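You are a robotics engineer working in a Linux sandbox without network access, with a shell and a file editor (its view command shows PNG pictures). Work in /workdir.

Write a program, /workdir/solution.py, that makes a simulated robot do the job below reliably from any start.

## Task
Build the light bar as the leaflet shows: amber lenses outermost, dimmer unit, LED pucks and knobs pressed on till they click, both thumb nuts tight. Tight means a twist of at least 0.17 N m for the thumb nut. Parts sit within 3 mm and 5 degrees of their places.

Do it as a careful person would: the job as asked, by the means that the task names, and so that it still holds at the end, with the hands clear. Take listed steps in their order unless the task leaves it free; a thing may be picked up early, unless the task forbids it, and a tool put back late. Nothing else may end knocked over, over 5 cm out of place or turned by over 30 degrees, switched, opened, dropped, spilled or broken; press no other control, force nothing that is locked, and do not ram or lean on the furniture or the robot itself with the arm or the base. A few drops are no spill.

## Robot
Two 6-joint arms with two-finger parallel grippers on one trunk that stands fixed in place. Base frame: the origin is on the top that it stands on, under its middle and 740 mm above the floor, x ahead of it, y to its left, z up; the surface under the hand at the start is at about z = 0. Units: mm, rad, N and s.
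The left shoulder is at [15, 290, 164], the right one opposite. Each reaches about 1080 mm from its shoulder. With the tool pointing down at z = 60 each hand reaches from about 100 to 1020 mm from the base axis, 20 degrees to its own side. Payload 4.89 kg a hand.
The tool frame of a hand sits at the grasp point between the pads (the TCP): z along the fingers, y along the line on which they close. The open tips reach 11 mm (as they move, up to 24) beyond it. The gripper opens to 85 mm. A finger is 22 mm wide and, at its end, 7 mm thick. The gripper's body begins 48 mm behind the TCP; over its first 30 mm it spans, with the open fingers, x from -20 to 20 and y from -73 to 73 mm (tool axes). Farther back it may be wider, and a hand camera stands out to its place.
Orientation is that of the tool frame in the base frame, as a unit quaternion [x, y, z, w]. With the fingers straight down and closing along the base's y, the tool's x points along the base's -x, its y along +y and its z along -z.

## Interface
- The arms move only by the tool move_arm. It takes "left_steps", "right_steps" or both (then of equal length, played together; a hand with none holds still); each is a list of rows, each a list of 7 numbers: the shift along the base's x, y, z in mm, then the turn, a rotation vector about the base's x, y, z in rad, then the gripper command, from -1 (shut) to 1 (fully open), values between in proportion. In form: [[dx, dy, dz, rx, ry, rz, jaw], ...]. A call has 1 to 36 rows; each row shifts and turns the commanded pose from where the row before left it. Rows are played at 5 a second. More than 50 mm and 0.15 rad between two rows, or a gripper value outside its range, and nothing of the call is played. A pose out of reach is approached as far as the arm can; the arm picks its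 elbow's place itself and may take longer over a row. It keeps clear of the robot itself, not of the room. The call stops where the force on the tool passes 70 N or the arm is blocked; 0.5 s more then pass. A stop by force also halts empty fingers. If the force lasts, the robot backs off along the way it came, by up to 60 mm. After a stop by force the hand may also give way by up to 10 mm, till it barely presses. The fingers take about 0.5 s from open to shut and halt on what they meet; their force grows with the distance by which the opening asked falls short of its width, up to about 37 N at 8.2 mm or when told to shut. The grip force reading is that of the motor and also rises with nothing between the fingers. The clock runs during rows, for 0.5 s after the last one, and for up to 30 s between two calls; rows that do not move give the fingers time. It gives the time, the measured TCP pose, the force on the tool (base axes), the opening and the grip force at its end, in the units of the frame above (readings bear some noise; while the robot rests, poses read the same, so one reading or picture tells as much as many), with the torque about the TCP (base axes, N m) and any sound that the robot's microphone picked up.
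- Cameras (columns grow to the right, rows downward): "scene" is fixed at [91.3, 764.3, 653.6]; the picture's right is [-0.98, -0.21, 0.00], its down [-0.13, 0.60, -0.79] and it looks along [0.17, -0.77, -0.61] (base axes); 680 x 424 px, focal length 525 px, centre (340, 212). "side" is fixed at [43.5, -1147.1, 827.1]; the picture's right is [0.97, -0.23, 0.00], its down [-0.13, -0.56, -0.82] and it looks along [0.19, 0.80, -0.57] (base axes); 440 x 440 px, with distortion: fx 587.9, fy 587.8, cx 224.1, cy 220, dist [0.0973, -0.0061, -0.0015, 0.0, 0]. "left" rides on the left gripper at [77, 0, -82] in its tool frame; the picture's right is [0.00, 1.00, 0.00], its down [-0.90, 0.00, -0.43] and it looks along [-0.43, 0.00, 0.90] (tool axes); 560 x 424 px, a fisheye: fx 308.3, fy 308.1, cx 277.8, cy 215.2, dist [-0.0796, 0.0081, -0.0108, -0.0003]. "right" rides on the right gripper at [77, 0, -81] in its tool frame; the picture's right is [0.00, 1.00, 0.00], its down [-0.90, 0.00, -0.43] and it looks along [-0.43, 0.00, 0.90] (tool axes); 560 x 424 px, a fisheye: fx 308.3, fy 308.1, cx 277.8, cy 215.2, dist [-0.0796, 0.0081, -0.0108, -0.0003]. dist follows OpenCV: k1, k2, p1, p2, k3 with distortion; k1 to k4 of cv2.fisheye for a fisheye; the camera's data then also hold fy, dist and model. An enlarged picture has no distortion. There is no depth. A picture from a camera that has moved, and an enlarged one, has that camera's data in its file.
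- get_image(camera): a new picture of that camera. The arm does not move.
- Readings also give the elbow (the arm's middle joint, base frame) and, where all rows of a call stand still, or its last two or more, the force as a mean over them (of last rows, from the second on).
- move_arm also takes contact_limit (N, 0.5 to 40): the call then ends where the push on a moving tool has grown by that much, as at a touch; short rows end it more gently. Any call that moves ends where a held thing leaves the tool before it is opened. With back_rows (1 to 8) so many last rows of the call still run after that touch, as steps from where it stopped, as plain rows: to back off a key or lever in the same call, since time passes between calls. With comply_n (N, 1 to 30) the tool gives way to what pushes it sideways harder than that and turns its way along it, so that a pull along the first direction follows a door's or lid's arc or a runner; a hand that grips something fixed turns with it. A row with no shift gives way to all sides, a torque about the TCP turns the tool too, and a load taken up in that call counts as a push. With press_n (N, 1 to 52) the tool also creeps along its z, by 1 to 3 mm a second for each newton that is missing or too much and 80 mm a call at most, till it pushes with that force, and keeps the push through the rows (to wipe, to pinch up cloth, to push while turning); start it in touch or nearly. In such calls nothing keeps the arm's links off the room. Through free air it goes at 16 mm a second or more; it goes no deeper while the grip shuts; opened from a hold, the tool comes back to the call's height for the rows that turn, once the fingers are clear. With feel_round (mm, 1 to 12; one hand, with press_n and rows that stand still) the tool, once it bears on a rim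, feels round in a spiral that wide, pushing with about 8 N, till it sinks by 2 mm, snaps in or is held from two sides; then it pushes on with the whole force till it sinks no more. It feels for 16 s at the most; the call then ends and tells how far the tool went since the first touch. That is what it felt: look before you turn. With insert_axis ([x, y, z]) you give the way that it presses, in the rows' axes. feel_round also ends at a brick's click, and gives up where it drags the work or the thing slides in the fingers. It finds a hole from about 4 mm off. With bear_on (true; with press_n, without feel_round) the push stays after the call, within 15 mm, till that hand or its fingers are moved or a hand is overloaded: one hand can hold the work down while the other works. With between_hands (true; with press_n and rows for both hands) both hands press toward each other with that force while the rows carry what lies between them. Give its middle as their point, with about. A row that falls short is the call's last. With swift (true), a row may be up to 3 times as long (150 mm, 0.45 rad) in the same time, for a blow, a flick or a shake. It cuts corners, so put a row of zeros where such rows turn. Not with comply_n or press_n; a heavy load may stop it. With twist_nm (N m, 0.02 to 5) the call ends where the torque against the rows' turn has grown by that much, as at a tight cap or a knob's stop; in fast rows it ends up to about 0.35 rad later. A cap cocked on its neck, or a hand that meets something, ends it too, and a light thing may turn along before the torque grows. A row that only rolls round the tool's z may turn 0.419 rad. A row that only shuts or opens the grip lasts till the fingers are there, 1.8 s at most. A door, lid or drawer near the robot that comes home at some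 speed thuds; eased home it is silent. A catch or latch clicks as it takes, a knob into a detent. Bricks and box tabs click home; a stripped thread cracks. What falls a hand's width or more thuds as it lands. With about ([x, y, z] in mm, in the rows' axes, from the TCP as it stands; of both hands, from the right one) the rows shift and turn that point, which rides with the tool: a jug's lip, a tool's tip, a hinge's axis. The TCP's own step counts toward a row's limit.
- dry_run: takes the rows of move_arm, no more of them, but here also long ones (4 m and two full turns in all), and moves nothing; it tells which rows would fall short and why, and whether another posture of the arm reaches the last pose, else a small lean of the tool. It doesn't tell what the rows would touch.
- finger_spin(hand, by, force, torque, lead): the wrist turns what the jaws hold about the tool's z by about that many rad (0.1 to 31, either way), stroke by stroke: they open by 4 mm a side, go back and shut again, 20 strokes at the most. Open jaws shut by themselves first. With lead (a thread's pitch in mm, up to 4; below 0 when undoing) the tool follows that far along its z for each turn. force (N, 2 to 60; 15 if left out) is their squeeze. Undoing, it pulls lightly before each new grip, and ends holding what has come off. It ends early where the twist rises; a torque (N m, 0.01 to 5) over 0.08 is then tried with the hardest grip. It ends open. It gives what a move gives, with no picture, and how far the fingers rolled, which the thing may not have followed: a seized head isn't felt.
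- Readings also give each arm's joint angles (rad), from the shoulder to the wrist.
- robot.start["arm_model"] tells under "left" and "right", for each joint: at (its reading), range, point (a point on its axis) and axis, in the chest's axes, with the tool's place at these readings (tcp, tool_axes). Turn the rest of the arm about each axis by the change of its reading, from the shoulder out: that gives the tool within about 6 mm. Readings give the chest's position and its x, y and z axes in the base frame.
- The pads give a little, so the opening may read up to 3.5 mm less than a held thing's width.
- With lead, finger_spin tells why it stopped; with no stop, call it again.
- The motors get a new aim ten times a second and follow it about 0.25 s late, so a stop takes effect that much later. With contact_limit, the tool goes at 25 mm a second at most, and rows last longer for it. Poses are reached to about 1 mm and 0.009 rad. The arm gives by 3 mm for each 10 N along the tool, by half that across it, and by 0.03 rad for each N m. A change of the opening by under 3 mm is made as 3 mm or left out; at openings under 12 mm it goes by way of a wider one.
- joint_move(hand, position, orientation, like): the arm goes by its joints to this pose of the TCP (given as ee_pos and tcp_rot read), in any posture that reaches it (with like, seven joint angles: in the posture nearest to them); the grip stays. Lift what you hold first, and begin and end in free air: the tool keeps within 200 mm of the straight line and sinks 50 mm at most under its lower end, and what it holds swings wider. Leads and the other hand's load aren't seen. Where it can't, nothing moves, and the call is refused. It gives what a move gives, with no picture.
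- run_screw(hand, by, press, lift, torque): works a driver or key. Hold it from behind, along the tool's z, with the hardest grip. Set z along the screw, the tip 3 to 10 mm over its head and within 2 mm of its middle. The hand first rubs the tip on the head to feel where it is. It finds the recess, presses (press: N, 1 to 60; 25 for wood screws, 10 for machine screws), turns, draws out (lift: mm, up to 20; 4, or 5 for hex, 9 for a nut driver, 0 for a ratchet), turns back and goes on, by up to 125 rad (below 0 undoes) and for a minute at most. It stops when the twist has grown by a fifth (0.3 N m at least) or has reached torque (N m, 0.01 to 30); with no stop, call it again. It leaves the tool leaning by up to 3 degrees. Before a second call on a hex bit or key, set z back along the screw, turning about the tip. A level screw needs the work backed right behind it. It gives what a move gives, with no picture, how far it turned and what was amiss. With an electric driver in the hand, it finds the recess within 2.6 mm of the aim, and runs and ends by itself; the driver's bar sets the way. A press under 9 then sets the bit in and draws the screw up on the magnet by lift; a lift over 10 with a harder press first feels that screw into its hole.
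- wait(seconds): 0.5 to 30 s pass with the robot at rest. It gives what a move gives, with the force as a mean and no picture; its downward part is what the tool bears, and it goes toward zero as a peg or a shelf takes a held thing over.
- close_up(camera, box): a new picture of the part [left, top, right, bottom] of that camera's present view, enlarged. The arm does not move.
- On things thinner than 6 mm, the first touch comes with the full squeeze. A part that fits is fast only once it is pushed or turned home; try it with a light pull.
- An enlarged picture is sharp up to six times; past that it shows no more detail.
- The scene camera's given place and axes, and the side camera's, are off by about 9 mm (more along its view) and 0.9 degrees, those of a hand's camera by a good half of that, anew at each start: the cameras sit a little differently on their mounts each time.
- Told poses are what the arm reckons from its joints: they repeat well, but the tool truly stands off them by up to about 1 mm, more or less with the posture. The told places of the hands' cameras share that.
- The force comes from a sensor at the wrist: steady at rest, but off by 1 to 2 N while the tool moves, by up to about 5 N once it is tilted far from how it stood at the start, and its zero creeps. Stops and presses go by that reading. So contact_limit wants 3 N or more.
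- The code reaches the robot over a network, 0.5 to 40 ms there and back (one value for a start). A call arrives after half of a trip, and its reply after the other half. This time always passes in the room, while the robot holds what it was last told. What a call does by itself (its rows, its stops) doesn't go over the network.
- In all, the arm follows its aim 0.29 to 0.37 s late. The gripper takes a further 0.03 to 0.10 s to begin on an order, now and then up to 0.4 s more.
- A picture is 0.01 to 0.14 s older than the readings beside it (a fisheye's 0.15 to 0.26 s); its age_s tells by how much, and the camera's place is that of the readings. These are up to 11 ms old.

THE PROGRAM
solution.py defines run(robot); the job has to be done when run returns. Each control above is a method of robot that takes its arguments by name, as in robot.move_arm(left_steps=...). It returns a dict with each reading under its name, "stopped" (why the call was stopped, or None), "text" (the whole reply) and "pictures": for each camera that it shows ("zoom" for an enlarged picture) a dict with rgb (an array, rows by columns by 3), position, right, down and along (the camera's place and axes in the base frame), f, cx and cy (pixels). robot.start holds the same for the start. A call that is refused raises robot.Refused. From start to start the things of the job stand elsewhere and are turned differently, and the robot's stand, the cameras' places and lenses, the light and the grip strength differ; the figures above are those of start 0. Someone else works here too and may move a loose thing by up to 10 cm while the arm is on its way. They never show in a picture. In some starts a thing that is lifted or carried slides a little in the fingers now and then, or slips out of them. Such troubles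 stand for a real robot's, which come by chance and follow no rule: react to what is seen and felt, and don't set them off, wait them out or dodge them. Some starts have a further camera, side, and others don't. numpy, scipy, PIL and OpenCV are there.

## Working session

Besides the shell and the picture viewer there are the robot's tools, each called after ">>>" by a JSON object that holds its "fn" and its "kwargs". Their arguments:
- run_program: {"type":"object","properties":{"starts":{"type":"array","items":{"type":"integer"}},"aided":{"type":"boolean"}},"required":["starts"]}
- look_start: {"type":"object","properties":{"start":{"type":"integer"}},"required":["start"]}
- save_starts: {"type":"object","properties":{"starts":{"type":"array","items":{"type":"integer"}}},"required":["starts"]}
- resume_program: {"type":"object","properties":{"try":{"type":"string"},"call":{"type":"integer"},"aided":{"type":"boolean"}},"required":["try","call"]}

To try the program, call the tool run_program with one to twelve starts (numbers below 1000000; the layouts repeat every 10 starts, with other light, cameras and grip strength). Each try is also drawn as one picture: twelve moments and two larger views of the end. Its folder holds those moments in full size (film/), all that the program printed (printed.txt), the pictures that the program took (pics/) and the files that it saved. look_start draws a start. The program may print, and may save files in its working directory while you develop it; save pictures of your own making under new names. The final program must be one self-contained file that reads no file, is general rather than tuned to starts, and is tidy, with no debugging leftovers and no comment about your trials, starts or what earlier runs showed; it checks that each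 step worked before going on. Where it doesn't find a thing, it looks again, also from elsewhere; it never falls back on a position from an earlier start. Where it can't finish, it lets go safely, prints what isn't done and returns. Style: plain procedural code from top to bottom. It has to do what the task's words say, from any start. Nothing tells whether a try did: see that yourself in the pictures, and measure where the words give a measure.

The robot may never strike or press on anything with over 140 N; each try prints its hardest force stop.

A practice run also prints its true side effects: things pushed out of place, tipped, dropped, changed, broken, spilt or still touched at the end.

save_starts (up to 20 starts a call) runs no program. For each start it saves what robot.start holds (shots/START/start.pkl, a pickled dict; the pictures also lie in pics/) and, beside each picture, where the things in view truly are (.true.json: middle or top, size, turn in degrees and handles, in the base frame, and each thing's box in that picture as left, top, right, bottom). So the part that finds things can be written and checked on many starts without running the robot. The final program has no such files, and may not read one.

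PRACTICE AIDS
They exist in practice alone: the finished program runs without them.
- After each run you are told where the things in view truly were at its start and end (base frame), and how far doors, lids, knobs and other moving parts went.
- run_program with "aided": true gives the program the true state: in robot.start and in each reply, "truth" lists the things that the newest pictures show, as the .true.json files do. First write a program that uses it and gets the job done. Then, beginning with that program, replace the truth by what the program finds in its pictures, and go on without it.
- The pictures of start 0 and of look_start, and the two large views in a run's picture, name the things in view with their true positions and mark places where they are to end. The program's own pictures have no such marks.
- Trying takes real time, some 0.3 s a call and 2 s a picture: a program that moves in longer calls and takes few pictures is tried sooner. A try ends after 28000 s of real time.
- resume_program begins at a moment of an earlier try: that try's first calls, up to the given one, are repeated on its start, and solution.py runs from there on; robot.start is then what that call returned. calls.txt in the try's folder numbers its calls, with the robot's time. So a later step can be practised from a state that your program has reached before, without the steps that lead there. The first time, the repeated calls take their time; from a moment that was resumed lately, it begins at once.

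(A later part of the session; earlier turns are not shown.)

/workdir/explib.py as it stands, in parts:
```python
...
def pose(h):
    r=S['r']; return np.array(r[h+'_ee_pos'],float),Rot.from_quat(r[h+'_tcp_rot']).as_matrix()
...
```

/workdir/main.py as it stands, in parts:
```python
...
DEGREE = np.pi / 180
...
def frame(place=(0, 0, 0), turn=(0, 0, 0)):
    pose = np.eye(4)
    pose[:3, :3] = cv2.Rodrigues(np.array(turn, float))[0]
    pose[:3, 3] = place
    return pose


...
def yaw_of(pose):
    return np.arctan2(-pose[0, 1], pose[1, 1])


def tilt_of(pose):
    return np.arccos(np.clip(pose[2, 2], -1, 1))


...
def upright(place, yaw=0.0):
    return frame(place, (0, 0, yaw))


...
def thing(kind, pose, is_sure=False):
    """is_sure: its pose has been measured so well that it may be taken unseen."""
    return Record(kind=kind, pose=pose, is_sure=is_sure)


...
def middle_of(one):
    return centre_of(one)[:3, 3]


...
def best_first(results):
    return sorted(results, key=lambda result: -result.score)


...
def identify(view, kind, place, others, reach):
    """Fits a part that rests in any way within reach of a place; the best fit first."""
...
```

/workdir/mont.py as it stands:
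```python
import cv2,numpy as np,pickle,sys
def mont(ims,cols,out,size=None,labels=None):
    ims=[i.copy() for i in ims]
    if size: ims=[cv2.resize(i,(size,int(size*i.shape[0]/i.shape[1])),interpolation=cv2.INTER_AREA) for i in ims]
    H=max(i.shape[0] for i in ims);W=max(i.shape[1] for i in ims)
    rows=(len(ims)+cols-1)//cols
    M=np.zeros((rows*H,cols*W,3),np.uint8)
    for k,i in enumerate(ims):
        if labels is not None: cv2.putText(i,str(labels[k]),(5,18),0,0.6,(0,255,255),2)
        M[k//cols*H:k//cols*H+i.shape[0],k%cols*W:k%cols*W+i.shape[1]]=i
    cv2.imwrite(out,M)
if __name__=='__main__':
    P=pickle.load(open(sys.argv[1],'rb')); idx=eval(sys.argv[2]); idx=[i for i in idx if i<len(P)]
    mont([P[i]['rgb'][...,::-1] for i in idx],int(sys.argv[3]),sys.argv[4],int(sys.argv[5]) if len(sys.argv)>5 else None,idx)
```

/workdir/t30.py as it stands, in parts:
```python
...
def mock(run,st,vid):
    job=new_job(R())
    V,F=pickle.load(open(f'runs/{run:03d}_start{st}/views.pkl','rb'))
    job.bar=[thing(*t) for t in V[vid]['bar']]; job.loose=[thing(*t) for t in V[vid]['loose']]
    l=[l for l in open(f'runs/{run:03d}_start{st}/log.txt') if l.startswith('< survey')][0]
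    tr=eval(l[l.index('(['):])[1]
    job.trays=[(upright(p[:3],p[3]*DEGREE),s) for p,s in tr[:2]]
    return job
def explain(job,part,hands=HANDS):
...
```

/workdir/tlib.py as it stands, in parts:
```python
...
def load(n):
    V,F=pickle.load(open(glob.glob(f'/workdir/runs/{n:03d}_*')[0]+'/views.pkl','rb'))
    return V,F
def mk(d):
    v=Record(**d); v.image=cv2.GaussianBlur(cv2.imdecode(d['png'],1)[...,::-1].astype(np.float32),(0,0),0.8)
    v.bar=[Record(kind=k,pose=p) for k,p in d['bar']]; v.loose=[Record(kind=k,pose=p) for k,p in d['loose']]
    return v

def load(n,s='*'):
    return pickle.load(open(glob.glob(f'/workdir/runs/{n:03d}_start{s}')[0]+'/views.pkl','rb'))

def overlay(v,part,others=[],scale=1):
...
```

```bash
cd /workdir && cat tlib.py; cat t30.py; cat x7.py; cat dev.py; cat trace.txt; ls
```

```text
import pickle,time,glob
exec(open('/workdir/p1_shapes.py').read()+open('/workdir/p2_vision.py').read())
from mont import mont
np.set_printoptions(precision=2,suppress=True,linewidth=200)
def load(n):
    V,F=pickle.load(open(glob.glob(f'/workdir/runs/{n:03d}_*')[0]+'/views.pkl','rb'))
    return V,F
def mk(d):
    v=Record(**d); v.image=cv2.GaussianBlur(cv2.imdecode(d['png'],1)[...,::-1].astype(np.float32),(0,0),0.8)
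    v.bar=[Record(kind=k,pose=p) for k,p in d['bar']]; v.loose=[Record(kind=k,pose=p) for k,p in d['loose']]
    return v

def load(n,s='*'):
    return pickle.load(open(glob.glob(f'/workdir/runs/{n:03d}_start{s}')[0]+'/views.pkl','rb'))

def overlay(v,part,others=[],scale=1):
    im=cv2.imdecode(v.png,1).copy()
    e=visible_edges(v,[part],list(others))
    if len(e):
        fin=max(2.0,0.4*pixels_per_mm(v,e[:,:3].mean(0))); m=match_edges(v,e,np.eye(4),fin)
        good={tuple(p) for p,r in zip(m.points,misfit(v,m,np.eye(4))) if abs(r)<.45*fin}
        for p,q in zip(e[:,:3],project(v,e[:,:3])):
            cv2.circle(im,tuple(int(round(x*16)) for x in q),26,(0,255,0) if tuple(p) in good else (0,0,255),-1,cv2.LINE_AA,4)
    return im
import time,sys
exec(open('main.py').read())
import pickle,glob
np.set_printoptions(precision=1,suppress=True,linewidth=200)
start=pickle.load(open('shots/3/start.pkl','rb'))
class R:
    def __init__(s): s.start=start
    def dry_run(s,**k): return {'text':''}
def mock(run,st,vid):
    job=new_job(R())
    V,F=pickle.load(open(f'runs/{run:03d}_start{st}/views.pkl','rb'))
    job.bar=[thing(*t) for t in V[vid]['bar']]; job.loose=[thing(*t) for t in V[vid]['loose']]
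    l=[l for l in open(f'runs/{run:03d}_start{st}/log.txt') if l.startswith('< survey')][0]
    tr=eval(l[l.index('(['):])[1]
    job.trays=[(upright(p[:3],p[3]*DEGREE),s) for p,s in tr[:2]]
    return job
def explain(job,part,hands=HANDS):
  for hand in hands:
    for lean in (0,15,30,45,60,-30):
        os=grasp_options(job,hand,part,lean*DEGREE); point=base_of(part)
        solids=[s for s in obstacles(job) if 1.5<gap(point[None],[s])[0]<300]
        out=[]
        for o in os:
            twist=abs(wrapped(yaw_of(o.tool)-bearing(job,hand,o.tool)+0.25*side_of(hand)))
            room=gap(points_on(gripper_solids(o.tool,o.width)),solids).min()
            out.append((room,o.yaw,o.style[1:],twist,forearm_height(job,hand,o.tool),o.cost))
        ok=sorted([x for x in out if x[0]>1.5 and x[3]<2.6 and x[4]>128],key=lambda x:x[5]+x[3])
        out.sort(key=lambda x:-x[0])
        f=lambda x:'room%.1f yaw%.0f %s tw%.1f fa%.0f c%.1f'%(x[0],x[1]/DEGREE,x[2],x[3],x[4],x[5])
        print(hand,lean,len(os),len(ok),' | '.join(f(x) for x in (ok or out)[:2]))
if __name__=='__main__':
    job=mock(23,74,129)
    part=thing('spacer sleeve',upright((274.73,180,7),-172.04*DEGREE)@frame(turn=(0,89.77*DEGREE,0)))
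    print(middle_of(part)); explain(job,part)

# forced slips for practice: the fingers open for a moment somewhere on a carry
import random as _random
_X = Record(rng=None, todo=None, rows=None, held=None)
_play3 = play
def play(job, hand, rows, **o):
    if _X.rng is None:
        _X.rng = _random.Random(int(abs(job.robot.start["left_ee_pos"][0] * 10)) + int(job.robot.start["pictures"]["left"]["rgb"].sum()))
        _X.todo = {"LED puck", "reflector cup", "amber lens", "opal lens", "spacer sleeve", "thumb nut", "knob"}
        _X.todo |= {k for k in ("dimmer unit", "cover") if _X.rng.random() < 0.4}
        _X.skip = {"LED puck": _X.rng.randrange(4), "reflector cup": _X.rng.randrange(4)}
    h = job.held
    if h and h is not _X.held:
        _X.held = h; _X.rows = None
        if h.kind in _X.todo:
            _X.skip[h.kind] = _X.skip.get(h.kind, _X.rng.randrange(2) if h.kind not in ("dimmer unit", "cover") else 0) - 1
            if _X.skip[h.kind] < 0: _X.todo.discard(h.kind); _X.rows = _X.rng.randrange(4, 42)
    if h and _X.rows is not None and hand == h.hand:
        if _X.rows < len(rows):
            k = _X.rows; _X.rows = None
            wide = 2 * (h.width + 7) / OPEN - 1
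            rows = rows[:k] + [r[:6] + [wide] for r in rows[k:k + 2]] + [[0.0] * 6 + [wide]] * 3 + [[0.0] * 6 + [-1.0]] * 3
            _play3(job, hand, rows, **o)
            _log("DROP" + str(tool_pose(job, hand)[:3, 3].round().astype(int).tolist()).replace(" ", ""))
            return False
        _X.rows -= len(rows)
    return _play3(job, hand, rows, **o)


import time as _time
_X.t0 = _time.time(); _X.t1 = _X.t0
_install3, _note3 = install, note
def install(job, step):
    _X.t1 = _time.time(); return _install3(job, step)
def note(job, reply):
    if _time.time() - _X.t1 > 1700 or _time.time() - _X.t0 > 5400:
        raise RuntimeError("time cap at " + job.steps[0].kind)
    _note3(job, reply)


# ======== development harness ========
import pickle as _pk, time as _t, traceback as _tb, re as _re
np.set_printoptions(precision=2, suppress=True, linewidth=220)
_D = Record(views=[], n=0, depth=0, job=None, fits=[], dry=0, quiet=False)
def _p6(T): return np.r_[T[:3, 3], yaw_of(T) / DEGREE, tilt_of(T) / DEGREE].round(2).tolist()
def _fmt(a):
    if isinstance(a, np.ndarray) and a.shape == (4, 4): return str(_p6(a))
    if isinstance(a, np.ndarray): return str(a.round(2).tolist()) if a.size < 8 else '..'
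    if isinstance(a, Record):
        if hasattr(a, 'image'): return 'v%d' % a.id
        if hasattr(a, 'robot'): return ''
        if hasattr(a, 'entry'): return f'{a.kind}@{a.x}'
        if hasattr(a, 'style'): return f'({a.hand},{a.yaw:.2f},{a.style[0]:.2f},{a.style[1]},{a.style[2]},rank{a.rank:.1f})'
        if hasattr(a, 'pose') and hasattr(a, 'kind'): return f'{a.kind}{_p6(a.pose)}'
        return 'R'
    if isinstance(a, (list, tuple)): return '(' + ','.join(_fmt(x) for x in a[:4]) + ')'
    if isinstance(a, (float, np.floating)): return '%.2f' % a
    return str(a)
_LOG = open('log.txt', 'w')
def _log(*a): print('  ' * _D.depth + ' '.join(str(x) for x in a), flush=True, file=_LOG)
class _Proxy:
    def __init__(s, r): s.r = r; s.start = r.start; s.Refused = r.Refused
    def __getattr__(s, name):
        f = getattr(s.r, name)
        def g(**kw):
            r = f(**kw); _D.n += 1
            if name == 'close_up': _D.pic = r['pictures']['zoom']; return r
            if name == 'dry_run': _D.dry += 1; _D.lastdry = r['text']; return r
            if name == 'finger_spin' and not hasattr(_D, 'keys'): _D.keys = 1; _log([k for k in r if not _re.match('left|right', k)])
            extra = [l.replace('the force on the tool changed by as much as was asked', 'contact').split('; the commanded pose now')[0] for l in r['text'].split('\n') if not _re.match(r'(time|left_|right_|chest|head pan|left joints|right joints|head)', l)]
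            h = kw.get('hand') or ('left' if 'left_steps' in kw else 'right' if 'right_steps' in kw else None)
            if h and (_VERBOSE or extra or name != 'move_arm'):
                o = {k: v for k, v in kw.items() if not k.endswith('_steps') and k != 'hand'}
                _log(f'#{_D.n} t{r["time"]}', name[:4], h[0], len(kw.get(h + '_steps', [])), o or '', r[h + '_ee_pos'], 'F', r[h + '_contact_force'], 'T', r[h + '_ft_torque'], 'w', r[h + '_gripper_width'], '|'.join(extra)[:330])
            elif extra: _log(f'#{_D.n}', name, '|'.join(extra))
            return r
        return g
def _wrap(name):
    f = globals().get(name)
    if f is None: return
    def g(*a, **k):
        _log('>', name, *[_fmt(x) for x in a], f'#{_D.n}', 'real%d' % (_t.time() - _D.t0)); _D.depth += 1
        try: r = f(*a, **k)
        finally: _D.depth -= 1
        j = _D.job
        more = ''
        if name == 'calibrate': more = (j.mount[a[1]][:3, 3], turn_of(j.mount[a[1]]) * 1000, _p6(j.bar[0].pose))
        if name == 'survey': more = [(t.kind[:5], t.pose[:3, 3].round(1).tolist()) for t in j.loose]
        if name == 'look_at_held' and j.held: more = (j.held.grip[:3, 3], np.degrees(np.arcsin(j.held.grip[:2, 2])))
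        if name == 'seek' and r: more = _fmt(j.loose[0])
        if name == 'set_down' and j.loose: more = _fmt(j.loose[0])
        if name == 'sightings': r_ = r; more = ' '.join(f'[{x.score:.0f} {x.support:.2f} {_p6(x.pose)}]' for x in r[:1] + [y for y in r if norm(y.pose[:3, 2:] - r[0].pose[:3, 2:]) > 4 or y.pose[:3, 2] @ r[0].pose[:3, 2] < .9][:1])
        if name == 'is_fast': more = 'pull %.1f' % (j.tare - _D.force)
        if name == 'pick': more = 'HELD' if j.held else 'NOTHELD'
        if name == 'look_at_bar': more = _p6(j.bar[0].pose)
        if name == 'survey': more = (more, [(_p6(p), np.round(s_).tolist()) for p, s_ in j.trays + j.backdrop])
        _log('<', name, _fmt(r), more)
        return r
    globals()[name] = g
_take_view, _fit, _new_job, _run = take_view, fit, new_job, run
def take_view(job, hand, *a):
    v = _take_view(job, hand, *a); v.id = len(_D.views)
    d = dict(vars(v)); del d['image']; d['png'] = cv2.imencode('.jpg', _D.pic['rgb'][..., ::-1], [cv2.IMWRITE_JPEG_QUALITY, 97])[1]; d['hand'] = hand; d['call'] = _D.n; d['tool'] = tool_pose(job, hand)
    d['bar'] = [(t.kind, t.pose.copy()) for t in job.bar]; d['loose'] = [(t.kind, t.pose.copy()) for t in job.loose]; d['held'] = job.held and (job.held.kind, job.held.grip.copy())
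    import sys; d['by'] = sys._getframe(1).f_code.co_name
    _D.views.append(d); return v
_match_edges = match_edges
def match_edges(*a):
    _D.match = _match_edges(*a); return _D.match
def fit(view, group, others, axes, spread, slack):
    r = _fit(view, group, others, axes, spread, slack); m = getattr(_D, 'match', None)
    r.n = round(r.score / (2 * r.support - 1)) if abs(r.support - .5) > 1e-6 else 1
    if r.n and m is not None: r.marks = (view.id, [(t.kind, r.shift @ t.pose) for t in group], r.support, r.n, project(view, apply(r.shift, m.points)), m.pixels)
    if _D.quiet: return r
    if r.n:
        d = inv(axes) @ r.shift @ axes
        _D.fits.append(r.marks)
        if _D.views[view.id]['by'] != 'overview': _log('fit v%d' % view.id, group[0].kind, len(group), 'sup %.2f/%d' % (r.support, r.n), d[:3, 3], turn_of(d) / DEGREE, 'res %.2f' % np.median(abs(misfit(view, m, r.shift))) if len(m.points) else '')
    elif _D.views[view.id]['by'] != 'overview': _log('fit v%d' % view.id, group[0].kind, 'None')
    return r
_identify = identify
def identify(view, kind, *a):
    q = _D.quiet; _D.quiet = True; r = _identify(view, kind, *a); _D.quiet = q
    top = r[:1] + [y for y in r if y.pose[:3, 2] @ r[0].pose[:3, 2] < 0.95][:1]
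    _log('ident v%d' % view.id, kind, ' '.join(f'[{x.support:.2f}/{x.score} t{tilt_of(x.pose) / DEGREE:.0f} {base_of(thing(kind, x.pose)).round(1)}]' for x in top))
    if r and _D.views[view.id]['by'] != 'look_at_part' or r and tilt_of(r[0].pose) > 0.2: _D.fits.append(r[0].marks)
    return r
_sightings = sightings
def sightings(*a):
    _D.quiet = True; r = _sightings(*a); _D.quiet = False; return r
_force_at_rest = force_at_rest
def force_at_rest(*a):
    _D.force = _force_at_rest(*a); return _D.force
_move = move
def move(job, hand, poses, step=30.0, **o):
    r = _move(job, hand, poses, step, **o)
    if step <= 3 and o:
        c = change_between(poses[-1], tool_pose(job, hand))
        _log('err', 'done' if r else 'STOP', c[:3], c[3:] * 1000, 'F', job.reply[hand + '_contact_force'])
    return r
def new_job(robot):
    _D.job = _new_job(robot); return _D.job
for _n in _TRACE.split(): _wrap(_n)
def run(robot):
    t = _D.t0 = _t.time()
    try: _run(_Proxy(robot))
    except Exception: _tb.print_exc(file=__import__('sys').stdout)
    _pk.dump((_D.views, _D.fits), open('views.pkl', 'wb'))
    print('END calls', _D.n, 'dry', _D.dry, 'views', len(_D.views), 'real', round(_t.time() - t), 'bar', len(_D.job.bar))
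install pick plan_grasp hover_by_seat lower_onto_seat look_at_held look_at_bar look_at_part press_home tighten inspect calibrate survey seek find_bar set_down
 sightings fell_into_seat
 is_fast
 slide_sink
__pycache__
build.sh
cal0.pkl
dev.py
ends.py
explib.py
main.py
meas.py
mont.py
old
p1_shapes.py
p2_vision.py
p3_motion.py
p4_task.py
pics
plot.py
rep.py
runs
seq.py
shots
show.py
solution.py
start0
state137.txt
summ.py
t1.py
t10.py
t11.py
t12.py
t13.py
t14.py
t15.py
t16.py
t17.py
t18.py
t19.py
t2.py
t20.py
t21.py
t22.py
t23.py
t24.py
t25.py
t26.py
t27.py
t28.py
t3.py
t30.py
t31.py
t32.py
t33.py
t34.py
t35.py
t36.py
t37.py
t38.py
t4.py
t5.py
t6.py
t7.py
t8.py
t9.py
tlib.py
trace.txt
v
wide.py
x1.py
x2.py
x3.py
x4.py
x5.py
x6.py
x7.py
```

```bash
cd /workdir && for s in 160 166; do echo == $s; grep -n -E "DROP|sightings|ident|seek|survey" runs/035_start$s/log.txt | cut -c1-230 | head -24; done; cat show.py
```

```text
== 160
27:> survey  #36 real40
28:< survey None ([('cover', [354.2, -37.9, 0.0]), ('refle', [371.2, 218.0, 4.4]), ('refle', [357.4, 362.0, 4.4]), ('dimme', [211.8, 343.9, 4.4]), ('refle', [286.0, 354.1, 4.4]), ('refle', [362.4, 290.0, 4.4]), ('space', [265.1, -
38:      ident v15 dimmer unit [0.91/146 t1 [210.6 344.9   4.6]] [0.69/54 t81 [208.1 344.5  -1.5]]
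44:      DROP[232,-40,134]
55:  > survey  #113 real265
56:    > seek  dimmer unit (v18,v19,v20,v21) #127 real310
57:      > sightings  dimmer unit [288.0, 22.0] #127 real311
58:        ident v22 dimmer unit 
59:        ident v22 dimmer unit 
60:        ident v22 dimmer unit 
61:        ident v23 dimmer unit 
62:        ident v23 dimmer unit 
63:        ident v23 dimmer unit 
64:      < sightings () 
65:      > sightings  dimmer unit [233.1, -29.79] #136 real655
66:        ident v24 dimmer unit [0.63/38 t2 [227.  -35.8   8.2]]
67:        ident v24 dimmer unit 
68:        ident v25 dimmer unit [0.62/43 t3 [221.6 -20.4  -6.3]] [0.65/26 t89 [219.2 -39.2  -4.2]]
69:        ident v25 dimmer unit [0.62/42 t2 [221.5 -27.5  14.8]]
70:      < sightings () 
71:      > sightings  dimmer unit [134.0, -155.0] #145 real963
72:        ident v26 dimmer unit 
73:        ident v27 dimmer unit 
74:      < sightings () 
== 166
27:> survey  #36 real40
28:  > seek  LED puck (v11,v12,v13,v14) #50 real149
29:    > sightings  LED puck [168.0, 153.0] #50 real150
30:      ident v15 LED puck [0.99/93 t0 [167.6 154.1   5.5]] [0.99/65 t180 [167.6 154.1   4.3]]
31:      ident v16 LED puck [0.99/94 t0 [167.4 153.7   5.4]] [0.99/66 t180 [167.4 153.7   4.3]]
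32:    < sightings (R,R,R,R) [187 0.99 [167.45, 153.73, 5.46, 0.0, 0.08]] [131 0.99 [167.38, 153.74, 16.93, 0.0, 179.82]]
33:  < seek True LED puck[167.45, 153.73, 4.42, 0.0, 0.08]
34:< survey None ([('LED p', [167.4, 153.7, 4.4]), ('cover', [391.9, -76.1, 0.0]), ('refle', [312.1, 303.0, 4.4]), ('refle', [315.4, 158.4, 4.4]), ('refle', [240.3, 300.0, 4.4]), ('refle', [311.7, 231.1, 4.4]), ('dimme', [164.6, 2
44:      ident v17 dimmer unit [0.90/144 t0 [164.3 295.9   4.7]] [0.69/56 t90 [164.6 295.4  -0. ]]
50:      DROP[236,98,135]
61:  > survey  #115 real313
62:    > seek  dimmer unit (v20,v21,v22,v23) #129 real380
63:      > sightings  dimmer unit [179.15, 137.57] #129 real381
64:        ident v24 dimmer unit 
65:        ident v25 dimmer unit 
66:      < sightings () 
67:      > sightings  dimmer unit [235.34, 102.68] #138 real500
68:        ident v26 dimmer unit 
69:        ident v27 dimmer unit 
70:      < sightings () 
71:      > sightings  dimmer unit [234.62, -63.0] #146 real618
72:        ident v28 dimmer unit [0.66/22 t90 [ 239.8 -100.8   -4.4]]
73:        ident v28 dimmer unit [0.61/38 t1 [236.  -94.7  25.2]]
74:        ident v29 dimmer unit [0.66/26 t90 [237.4 -81.4 -12.5]]
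import sys,pickle,glob,cv2,numpy as np
from mont import mont
import os
d=glob.glob(f"runs/{int(sys.argv[1].split(":")[0]):03d}_start"+(sys.argv[1].split(":")+["*"])[1])[0]
V,F=pickle.load(open(d+'/views.pkl','rb'))
idx=[i for i in eval(sys.argv[2]) if i<len(V)]; cols=int(sys.argv[3]) if len(sys.argv)>3 else 4; size=int(sys.argv[4]) if len(sys.argv)>4 else 480
ims=[]
for i in idx:
    im=cv2.imdecode(V[i]['png'],1)
    if len(sys.argv)<=5:
      for vid,g,sup,n,a,b in F:
        if vid==i and (sup>0.6 or V[i]['by']!='overview'):
            for p,q in zip(a,b):
                ok=np.hypot(*(p-q))<2.5
                cv2.circle(im,tuple(int(round(x*16)) for x in p),22,(0,255,0) if ok else (0,0,255),-1,cv2.LINE_AA,4)
    ims.append(im)
mont(ims,cols,'v/a.png',size,[f"{i} {V[i]['by']}" for i in idx])
```

```bash
cd /workdir && for s in 163 167; do echo == $s; grep -n -E "DROP" runs/035_start$s/log.txt | tail -1; tail -30 runs/035_start$s/log.txt | cut -c1-200 | head -14; done
```

```text
== 163
188:      DROP[248,-131,124]
      < sightings (R,R) [59 0.67 [239.74, -175.78, 39.93, -14.32, 172.89]] [51 0.65 [244.1, -173.7, 40.98, -129.11, 166.27]]
      > sightings  LED puck [264.08, 67.87] #464 real2044
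        ident v72 LED puck 
        ident v72 LED puck [0.61/13 t124 [262.4  28.8  19.5]]
        ident v73 LED puck [0.78/10 t68 [237.3  69.6   0.7]] [0.69/6 t90 [253.2  62.7   1.5]]
        ident v73 LED puck [0.72/31 t156 [269.3  41.9  43. ]] [0.67/30 t96 [284.8  78.2  32.3]]
      < sightings () 
      > sightings  LED puck [236.78, -210.8] #473 real2085
        ident v74 LED puck [1.00/16 t49 [ 240.5 -168.5    1.9]] [0.94/14 t50 [ 243.9 -170.2    2.9]]
        ident v74 LED puck [0.69/25 t169 [ 237.2 -179.6   27.1]] [0.71/24 t132 [ 239.3 -180.9   22.4]]
        ident v75 LED puck [0.83/12 t44 [ 236.1 -170.6    2.4]] [0.75/12 t97 [ 230.9 -222.4    1.4]]
        ident v75 LED puck [0.76/36 t157 [ 241.8 -176.7   25.8]] [0.75/33 t156 [ 242.4 -175.6   25.5]]
      < sightings (R) [31 0.61 [241.94, -178.12, 36.77, -133.29, 161.76]]
    < seek True LED puck[242.09, -80.03, 75.21, 151.37, 89.99]
== 167
783:      DROP[346,-171,121]
    > seek  thumb nut (v230,v231,v232,v233) #1333 real3638
      > sightings  thumb nut [379.0, -187.0] #1333 real3638
        ident v234 thumb nut [0.64/31 t83 [ 378.3 -185.8   -2.4]]
        ident v235 thumb nut [0.75/52 t90 [ 378.7 -186.9   -0.3]]
      < sightings (R,R,R,R) [83 0.64 [381.74, -194.95, 11.73, 110.51, 90.07]]
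      > sightings  thumb nut [346.2, -170.77] #1342 real3653
        ident v236 thumb nut [0.80/67 t90 [ 378.4 -186.9    0.4]]
        ident v237 thumb nut [0.78/57 t90 [ 378.6 -186.6   -0.4]]
      < sightings (R,R,R,R) [125 0.78 [381.58, -194.7, 11.68, 110.42, 90.12]]
      > sightings  thumb nut [253.87, 40.28] #1352 real3671
        ident v238 thumb nut 
        ident v238 thumb nut 
        ident v238 thumb nut 
        ident v238 thumb nut 
```

```bash
cd /workdir && cat > t39.py <<'E'
from t30 import *
import sys
np.set_printoptions(precision=1,suppress=True,linewidth=200)
job=mock(35,167,238)
part=thing('thumb nut',upright((381.58,-194.7,11.68),110.42*DEGREE)@frame(turn=(0,90*DEGREE,0)))
print(middle_of(part),yaw_of(part.pose)/DEGREE,tilt_of(part.pose)/DEGREE,[ (t.kind,t.pose[:3,3]) for t in job.loose], job.bar[0].pose[:3,3],yaw_of(job.bar[0].pose)/DEGREE, job.trays)
explain(job,part)
job=mock(35,163,72)
part=thing('LED puck',upright((242.09,-80.03,75.21),151.37*DEGREE)@frame(turn=(0,90*DEGREE,0)))
print(middle_of(part),job.bar[0].pose[:3,3],yaw_of(job.bar[0].pose)/DEGREE)
explain(job,part)
E
python3 t39.py; python3 show.py 35:167 "range(234,238)" 4 400 x; cp v/a.png v/b.png; python3 show.py 35:163 "range(44,76)" 8 200 x;  grep -n -E "seek|plan_grasp" runs/035_start163/log.txt | tail -22 | cut -c1-200
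```

```text
[ 378.6 -186.6   11.7] 110.42 90.0 [('knob', array([ 382.3, -359.7,    4.4])), ('knob', array([ 371. , -409. ,    4.4]))] [254.7  12.3   0.3] 91.74836004916453 [(array([[  0.9,  -0.4,   0. , 304.5],
       [  0.4,   0.9,   0. , 380.6],
       [  0. ,   0. ,   1. ,   6.5],
       [  0. ,   0. ,   0. ,   1. ]]), [127.0, 126.0, 6.0]), (array([[   1. ,    0.2,    0. ,  315.8],
       [  -0.2,    1. ,    0. , -311. ],
       [   0. ,    0. ,    1. ,    6.5],
       [   0. ,    0. ,    0. ,    1. ]]), [126.0, 130.0, 6.0])]
left 0 0 0 
left 15 0 0 
left 30 0 0 
left 45 0 0 
left 60 0 0 
left -30 0 0 
right 0 0 0 
right 15 0 0 
right 30 0 0 
right 45 0 0 
right 60 0 0 
right -30 0 0 
[237.5 -77.5  75.2] [250.4 -71.5   0.2] 84.40448815615163
left 0 44 0 room-0.3 yaw61 (0, 6) tw2.5 fa332 c9.9 | room-0.3 yaw61 (3, 6) tw2.5 fa335 c11.7
left 15 44 0 room-0.7 yaw61 (3, 9) tw2.5 fa320 c13.7 | room-1.0 yaw241 (3, -9) tw0.6 fa343 c13.7
left 30 44 0 room-0.6 yaw151 (0, 9) tw2.1 fa257 c12.2 | room-0.6 yaw151 (3, 9) tw2.1 fa260 c15.3
left 45 42 0 room-0.5 yaw151 (3, 6) tw2.1 fa202 c13.7 | room-0.5 yaw151 (3, 9) tw2.1 fa202 c16.9
left 60 39 0 room-1.5 yaw331 (6, 0) tw1.0 fa298 c10.9 | room-1.5 yaw331 (0, -9) tw1.0 fa292 c12.7
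left -30 43 0 room-0.7 yaw241 (6, 0) tw0.6 fa294 c10.4 | room-0.8 yaw151 (6, 0) tw2.2 fa353 c10.4
right 0 44 0 room-0.3 yaw61 (0, 6) tw0.3 fa332 c9.9 | room-0.3 yaw61 (3, 6) tw0.3 fa335 c11.7
right 15 44 0 room-0.7 yaw61 (3, 9) tw0.3 fa354 c13.7 | room-1.0 yaw241 (3, -9) tw2.9 fa305 c13.7
right 30 44 0 room-0.6 yaw151 (0, 9) tw1.3 fa302 c12.2 | room-0.6 yaw151 (3, 9) tw1.3 fa305 c15.3
right 45 42 0 room-0.5 yaw151 (3, 6) tw1.3 fa278 c13.7 | room-0.5 yaw151 (3, 9) tw1.2 fa279 c16.9
right 60 39 0 room-1.5 yaw331 (6, 0) tw1.8 fa291 c10.9 | room-1.5 yaw331 (0, -9) tw1.8 fa284 c12.7
right -30 43 0 room-0.7 yaw241 (6, 0) tw2.9 fa355 c10.4 | room-0.8 yaw151 (6, 0) tw1.3 fa338 c10.4
33:    > plan_grasp  dimmer unit[191.17, 347.99, 4.4, 91.01, 0.0] dimmer unit@0.0 #50 real156
34:    < plan_grasp (left,0.02,0.65,0,0,rank1.4) 
69:    > plan_grasp  LED puck[184.44, 268.74, 4.4, 90.0, 0.0] LED puck@104.0 #142 real286
70:    < plan_grasp (left,5.24,0.26,0,0,rank1.7) 
105:    > plan_grasp  LED puck[253.31, 200.04, 4.4, 90.0, 0.0] LED puck@56.0 #197 real354
106:    < plan_grasp (left,5.24,0.00,0,0,rank0.3) 
141:    > plan_grasp  LED puck[258.28, 267.77, 4.4, 90.0, 0.0] LED puck@-56.0 #227 real412
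142:    < plan_grasp (left,5.50,0.13,0,0,rank1.2) 
177:    > plan_grasp  LED puck[185.61, 204.86, 4.4, 90.0, 0.0] LED puck@-104.0 #269 real468
178:    < plan_grasp (left,4.97,0.13,0,0,rank1.1) 
200:    > seek  LED puck (v34,v35,v36,v37) #313 real584
247:    < seek True LED puck[242.25, -80.05, 75.35, 151.39, 89.95]
250:    > plan_grasp  LED puck[242.25, -80.05, 75.35, 151.39, 89.95] LED puck@-104.0 #373 real1584
251:    < plan_grasp None 
262:    > seek  LED puck (v54,v55,v56,v57) #394 real1640
319:    < seek True LED puck[242.09, -80.03, 75.21, 151.37, 89.99]
322:    > plan_grasp  LED puck[242.09, -80.03, 75.21, 151.37, 89.99] LED puck@-104.0 #482 real2134
323:    < plan_grasp None 
334:    > seek  LED puck (v78,v79,v80,v81) #503 real2180
```

View /workdir/v/b.png

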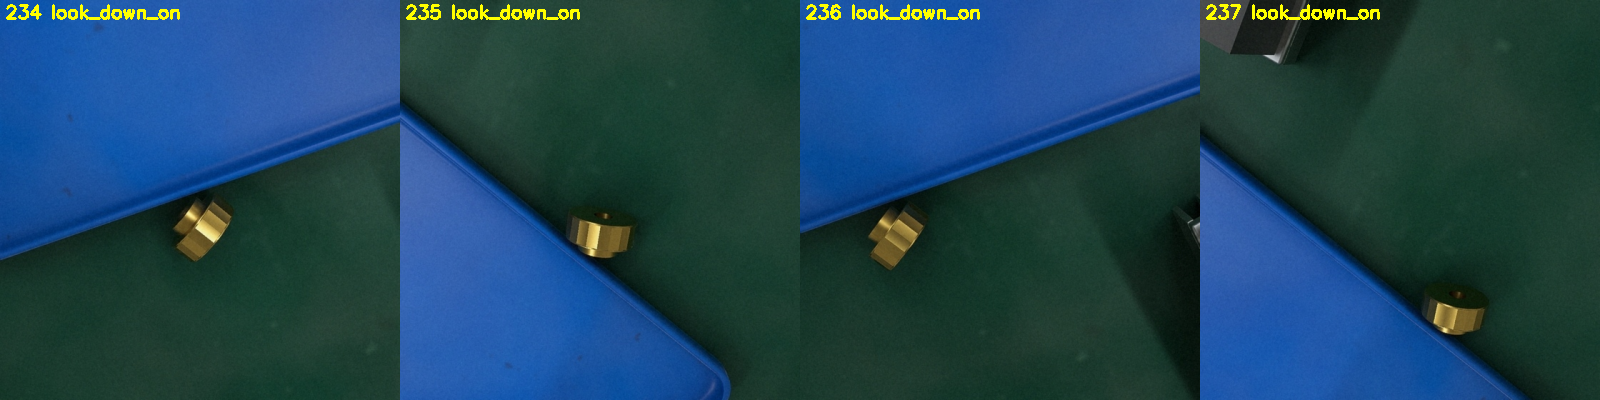

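```bash
cd /workdir && cat > t40.py <<'E'
exec(open('tlib.py').read())
import sys
def att(kind):
    return [upright((0,0,0),yaw*DEGREE)@frame(turn=np.array(tip)*DEGREE) for tip in TIPS for yaw in range(0,360,30)]
attitudes=att
st,vs,place=[(160,(22,23),(288,22)),(166,(24,25),(179,137.6))][int(sys.argv[1])]
V,F=load(35,st)
ims=[]
for vi in vs:
    v=mk(V[vi]); known=v.bar+v.loose
    allr=[]
    for tip in [(0,0,0),(0,30,0),(0,60,0),(0,90,0),(0,120,0),(0,150,0),(0,180,0),(30,0,0),(60,0,0),(90,0,0),(120,0,0),(150,0,0)]:
        TIPS=[tip]; t=time.time()
        r=identify(v,'dimmer unit',np.array([*place,4.0]),known,45)
        allr+=r
        print(st,vi,tip,'%.0fs'%(time.time()-t),[(round(x.support,2),x.score,middle_of(thing('dimmer unit',x.pose)),x.pose[2,:3].round(2).tolist()) for x in r[:1]],flush=True)
    allr=best_first(allr)
    ims.append(overlay(v,thing('dimmer unit',allr[0].pose),known) if allr else cv2.imdecode(v.png,1))
mont(ims,2,f'v/d{sys.argv[1]}.png',600,[str(v) for v in vs])
E
(OMP_NUM_THREADS=1 python3 t40.py 0 > o0.txt &  OMP_NUM_THREADS=1 python3 t40.py 1 > o1.txt; wait); grep -v '\[\]$' o0.txt o1.txt | cut -c1-170; python3 -c "
import cv2,numpy as np
cv2.imwrite('v/a.png',cv2.resize(np.hstack([cv2.imread('v/d0.png'),cv2.imread('v/d1.png')]),None,fx=.75,fy=.75,interpolation=cv2.INTER_AREA))"
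```

```text
o0.txt:160 22 (60, 0, 0) 2s [(np.float64(0.82), np.int64(128), array([284.81,  21.65,  29.78]), [0.17, 0.77, 0.61])]
o0.txt:160 22 (120, 0, 0) 2s [(np.float64(0.87), np.int64(109), array([285.06,  21.6 ,  29.85]), [-0.17, 0.77, -0.61])]
o0.txt:160 23 (60, 0, 0) 2s [(np.float64(0.78), np.int64(100), array([284.94,  21.38,  30.19]), [0.17, 0.77, 0.61])]
o0.txt:160 23 (120, 0, 0) 2s [(np.float64(0.65), np.int64(29), array([286.02,  20.99,  27.3 ]), [0.13, 0.76, -0.64])]
o1.txt:166 24 (60, 0, 0) 2s [(np.float64(0.81), np.int64(129), array([190.11, 139.37,  27.81]), [0.0, 0.94, 0.35])]
o1.txt:166 24 (120, 0, 0) 2s [(np.float64(0.68), np.int64(64), array([189.74, 139.32,  27.97]), [-0.0, 0.94, -0.35])]
o1.txt:166 24 (150, 0, 0) 2s [(np.float64(0.64), np.int64(42), array([189.98, 139.35,  27.62]), [0.01, 0.39, -0.92])]
o1.txt:166 25 (60, 0, 0) 2s [(np.float64(0.61), np.int64(40), array([190.71, 139.33,  28.13]), [0.0, 0.92, 0.4])]
o1.txt:166 25 (120, 0, 0) 2s [(np.float64(0.72), np.int64(54), array([190.73, 139.27,  28.25]), [-0.01, 0.86, -0.5])]
o1.txt:166 25 (150, 0, 0) 2s [(np.float64(0.61), np.int64(30), array([185.4 , 137.39,  40.1 ]), [0.01, 0.52, -0.85])]
```

View /workdir/v/a.png

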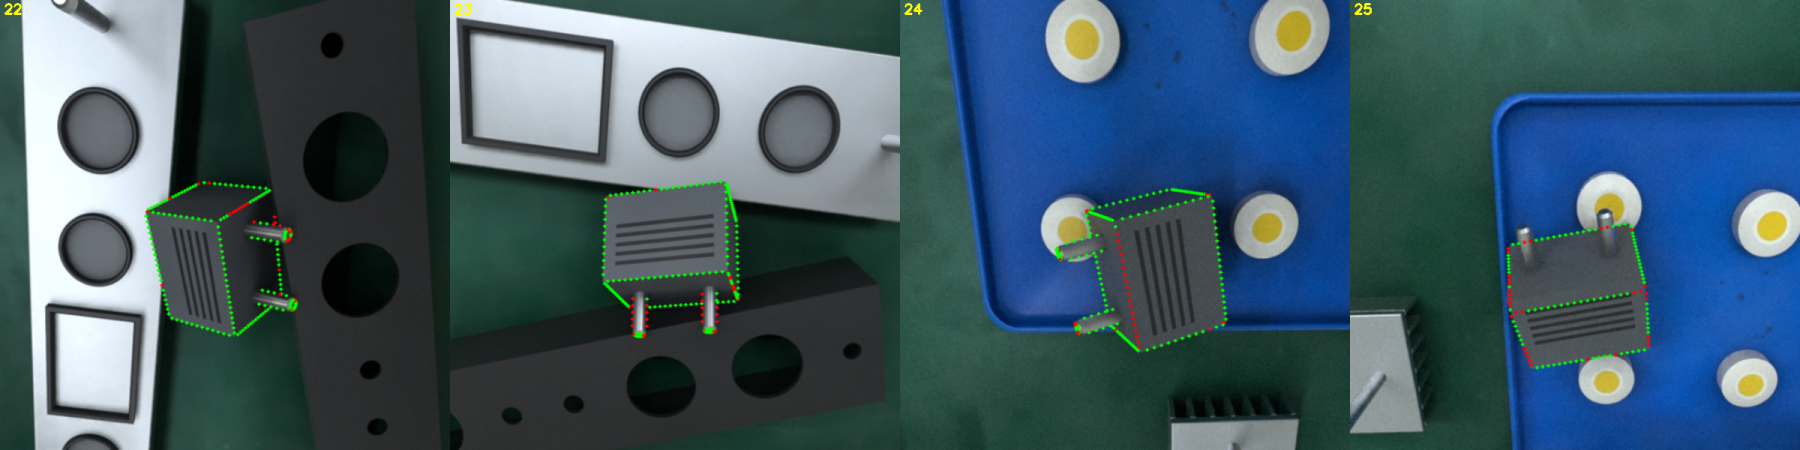

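```bash
cd /workdir && cat x6.py; head -c 600 state137.txt; echo; grep -n -E "DROP|seek|sightings|is_fast|plan_grasp|< pick" runs/035_start162/log.txt | awk -F: '$1>0' | sed -n '/spacer sleeve/,$p' | cut -c1-210 | sed -n 1,50p
```

```text
_START = {'stopped': None, 'time': 0.0, 'left_ee_pos': [515.8, 221.0, 311.0], 'left_tcp_rot': [0.0, 1.0, 0.0, 0.0], 'left_contact_force': [0.0, 0.0, 0.0], 'left_ft_torque': [0.0, 0.0, 0.0], 'left_gripper_width': 85.3, 'left_grasp_force': 0.0, 'left_joint angles': [0.14, -0.026, 0.0, 1.689, 1.662, 1.571, 0.138], 'left_elbow': [48.0, 415.0, 588.9], 'right_ee_pos': [591.9, -335.9, 276.9], 'right_tcp_rot': [0.0, 1.0, 0.0, 0.0], 'right_contact_force': [0.0, 0.0, 0.0], 'right_ft_torque': [0.0, 0.0, 0.0], 'right_gripper_width': 85.3, 'right_grasp_force': 0.1, 'right_joint angles': [-0.094, 0.084, 0.0, 1.663, 1.747, 1.571, -0.094], 'right_elbow': [96.1, -415.9, 588.1], 'chest position': [-0.1, -0.1, 164.1], 'chest axes': [[1.0, -0.0002, 0.0], [0.0002, 1.0, 0.0], [0.0, 0.0, 1.0]], 'pictures': {'scene': {'position': [499.1, 810.6, 681.5], 'right': [-0.8916, 0.4528, 0.0], 'down': [0.2978, 0.5863, -0.7533], 'along': [-0.3411, -0.6717, -0.6576], 'f': 476.6, 'cx': 340.0, 'cy': 212.0, 'age_s': 0.043}, 'right': {'position': [514.4, -335.5, 358.6], 'right': [0.0002, 1.0, -0.0006], 'down': [0.9027, 0.0001, 0.4302], 'along': [0.4302, -0.0007, -0.9027], 'f': 308.3, 'cx': 277.8, 'cy': 215.2, 'fy': 308.1, 'dist': [-0.0796, 0.0081, -0.0108, -0.0003], 'model': 'fisheye', 'age_s': 0.17}, 'left': {'position': [438.8, 220.6, 393.0], 'right': [0.0007, 1.0, -0.0002], 'down': [0.9033, -0.0005, 0.429], 'along': [0.429, -0.0004, -0.9033], 'f': 308.3, 'cx': 277.8, 'cy': 215.2, 'fy': 308.1, 'dist': [-0.0796, 0.0081, -0.0108, -0.0003], 'model': 'fisheye', 'age_s': 0.18},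 'side': {'position': [51.3, -727.0, 681.6], 'right': [0.9192, -0.3937, 0.0], 'down': [-0.258, -0.6025, -0.7553], 'along': [0.2973, 0.6943, -0.6554], 'f': 329.5, 'cx': 224.1, 'cy': 220.0, 'fy': 329.4, 'dist': [0.0973, -0.0061, -0.0015, 0.0, 0.0], 'model': 'radial', 'age_s': 0.085}}, 'arm_model': {'left': {'at': [0.13893, -0.0267, 0.0, 1.68896, 1.66173, 1.5708, 0.13875], 'range': [[-2.96706, 2.96706], [-1.65806, 1.95477], [0.0, 0.0], [0.03491, 2.86234], [-1.15192, 4.76475], [-2.96706, 2.96706], [-3.05433, 3.05433]], 'point': [[60.0, 420.0, 0.0], [40.9, 283.3, 0.0], [40.9, 283.3, 0.0], [47.8, 414.6, 424.9], [434.4, 360.6, 389.1], [416.8, 234.8, 389.1], [515.8, 220.9, 289.1]], 'axis': [[0.0, 0.0, -1.0], [0.1385, 0.9904, 0.0], [0.0, 0.0, 0.0], [0.1385, 0.9904, 0.0], [-0.1385, -0.9904, 0.0], [0.9904, -0.1385, -0.0004], [0.0004, -0.0001, 1.0]], 'slides': [False, False, False, False, False, False, False], 'tcp': [515.7, 221.0, 147.0], 'tool_axes': [[-1.0, 0.0003, 0.0004], [0.0003, 1.0, 0.0001], [-0.0004, 0.0001, -1.0]]}, 'right': {'at': [-0.09425, 0.08412, 0.0, 1.66295, 1.7476, 1.57115, -0.09407], 'range': [[-2.96706, 2.96706], [-1.65806, 1.95477], [0.0, 0.0], [0.03491, 2.86234], [-1.15192, 4.76475], [-2.96706, 2.96706], [-3.05433, 3.05433]], 'point': [[60.0, -420.0, 0.0], [73.0, -282.6, 0.0], [73.0, -282.6, 0.0], [96.2, -416.4, 423.5], [480.4, -452.7, 354.8], [492.4, -326.3, 354.8], [592.0, -335.8, 254.9]], 'axis': [[0.0, 0.0, 1.0], [0.0942, 0.9956, 0.0], [0.0, 0.0, 0.0], [0.0942, 0.9956, 0.0], [-0.0942, -0.9956, 0.0], [-0.9956, 0.0942, -0.0005], [0.0005, -0.0003, -1.0]], 'slides': [False, False, False, False, False, False, False], 'tcp': [592.0, -335.8, 112.8], 'tool_axes': [[-1.0, 0.0003, -0.0005], [0.0003, 1.0, -0.0003], [0.0005, -0.0003, -1.0]]}}}
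_S = {'mount': {'left': [[0.9999788912159829, -0.0062115033835334395, -0.0019063966454508456, 3.987543289129497], [0.006202106996895225, 0.9999687818709763, -0.004895830090490453, 0.9270314613299309], [0.0019367475964866714, 0.004883903069496885, 0.9999861981545322, -3.051992478557264], [0.0, 0.0, 0.0, 1.0]], 'right': [[0.9999865041138025, 0.000425123988802138, 0.005177920417526073, -4.955255047450586], [-0.00041197294565779684, 0.9999966877258987, -0.002540632898227466, 0.47836473686882663], [-0.00517898335082615, 0.002538465447008215, 0.9999833670239852, -4.119555326755948], [0.0, 0.0, 0.0, 1.0]]}, 'bar': [[-0.024099669919795577, -0.9997095607774074, 0.0, 254.78517043328915], [0.9997095607774075, -0.02409966991979557, 0.0, 12.585670612758506], [0.0, 0.0, 0.9999999999999999, 0.0], [0.0, 0.0, 0.0, 1.0]]}
def run(robot):
    now = robot.start
    for p in _START['pictures'].values(): p['rgb'] = np.zeros((424, 560, 3))
    robot.start = _START
    job = new_job(robot); job.reply = now
    note(job, robot.wait(seconds=0.5))
    job.mount = {h: np.array(m) for h, m in _S['mount'].items()}
    job.bar = shifted(job.bar, np.array(_S['bar']) @ inv(job.bar[0].pose))
    for _ in range(9): add_to_bar(job, job.steps.pop(0))
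    job.surveys = 1
    for hand in HANDS: job.aim[hand] = tool_pose(job, hand)
    for hand in HANDS: park(job, hand)
    survey(job)
    for _ in range(3):
        if install(job, job.steps[0]): print('done', job.steps.pop(0).kind)
    for hand in HANDS: park(job, hand)
{'mount': {'left': [[0.9999788912159829, -0.0062115033835334395, -0.0019063966454508456, 3.987543289129497], [0.006202106996895225, 0.9999687818709763, -0.004895830090490453, 0.9270314613299309], [0.0019367475964866714, 0.004883903069496885, 0.9999861981545322, -3.051992478557264], [0.0, 0.0, 0.0, 1.0]], 'right': [[0.9999865041138025, 0.000425123988802138, 0.005177920417526073, -4.955255047450586], [-0.00041197294565779684, 0.9999966877258987, -0.002540632898227466, 0.47836473686882663], [-0.00517898335082615, 0.002538465447008215, 0.9999833670239852, -4.119555326755948], [0.0, 0.0, 0.0, 1.0]]
619:    > plan_grasp  spacer sleeve[241.32, -467.22, 4.4, 90.0, 0.0] spacer sleeve@141.0 #790 real1960
620:    < plan_grasp (right,0.00,0.26,0,0,rank0.3) 
627:  < pick None HELD
630:      DROP[303,-36,145]
648:    > seek  spacer sleeve (v108,v109,v110,v111) #853 real2020
649:      > sightings  spacer sleeve [142.62, 232.92] #853 real2020
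651:      < sightings () 
652:      > sightings  spacer sleeve [302.03, -39.12] #876 real2032
655:      < sightings () 
656:      > sightings  spacer sleeve [145.0, -37.0] #885 real2047
665:      < sightings () 
666:      > sightings  spacer sleeve [188.43, -54.89] #894 real2129
675:      < sightings () 
676:      > sightings  spacer sleeve [186.37, -110.85] #902 real2204
685:      < sightings (R,R) [43 0.74 [157.24, -118.41, 29.01, -1.71, 98.77]] [32 0.61 [200.49, -119.48, 25.55, 179.28, 84.08]]
686:      > sightings  spacer sleeve [190.49, 1.08] #910 real2273
695:      < sightings (R) [25 0.63 [162.97, 4.86, 32.79, -1.94, 97.26]]
696:      > sightings  spacer sleeve [184.31, -166.81] #919 real2336
705:      < sightings () 
706:      > sightings  spacer sleeve [192.55, 57.04] #928 real2402
715:      < sightings () 
716:      > sightings  spacer sleeve [182.25, -222.77] #937 real2463
725:      < sightings () 
726:    < seek True spacer sleeve[157.24, -118.41, 29.01, -1.71, 98.77]
729:    > plan_grasp  spacer sleeve[157.24, -118.41, 29.01, -1.71, 98.77] spacer sleeve@141.0 #946 real2527
730:    < plan_grasp (right,1.54,0.00,6,0,rank23.3) 
739:  < pick None HELD
740:  > is_fast  #959 real2554
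741:  < is_fast False pull 1.2
771:    > plan_grasp  spacer sleeve[268.5, 195.0, 11.46, -0.0, 90.08] spacer sleeve@141.0 #998 real2572
772:    < plan_grasp (left,-0.00,0.92,0,0,rank1.9) 
781:  < pick None NOTHELD
799:    > seek  spacer sleeve (v137,v138,v139,v140) #1059 real2618
800:      > sightings  spacer sleeve [251.85, -14.23] #1059 real2618
803:      < sightings () 
804:      > sightings  spacer sleeve [302.03, -39.12] #1068 real2636
807:      < sightings () 
808:      > sightings  spacer sleeve [140.0, 610.0] #1078 real2653
811:      < sightings () 
812:      > sightings  spacer sleeve [141.0, 98.0] #1089 real2668
817:      < sightings () 
818:      > sightings  spacer sleeve [240.9, 50.3] #1099 real2693
823:      < sightings () 
824:      > sightings  spacer sleeve [232.0, -98.0] #1109 real2722
829:      < sightings () 
830:      > sightings  spacer sleeve [259.81, -171.96] #1120 real2754
835:      < sightings () 
836:      > sightings  spacer sleeve [108.0, 75.0] #1129 real2784
839:      < sightings () 
840:      > sightings  spacer sleeve [151.0, 70.0] #1139 real2807
```

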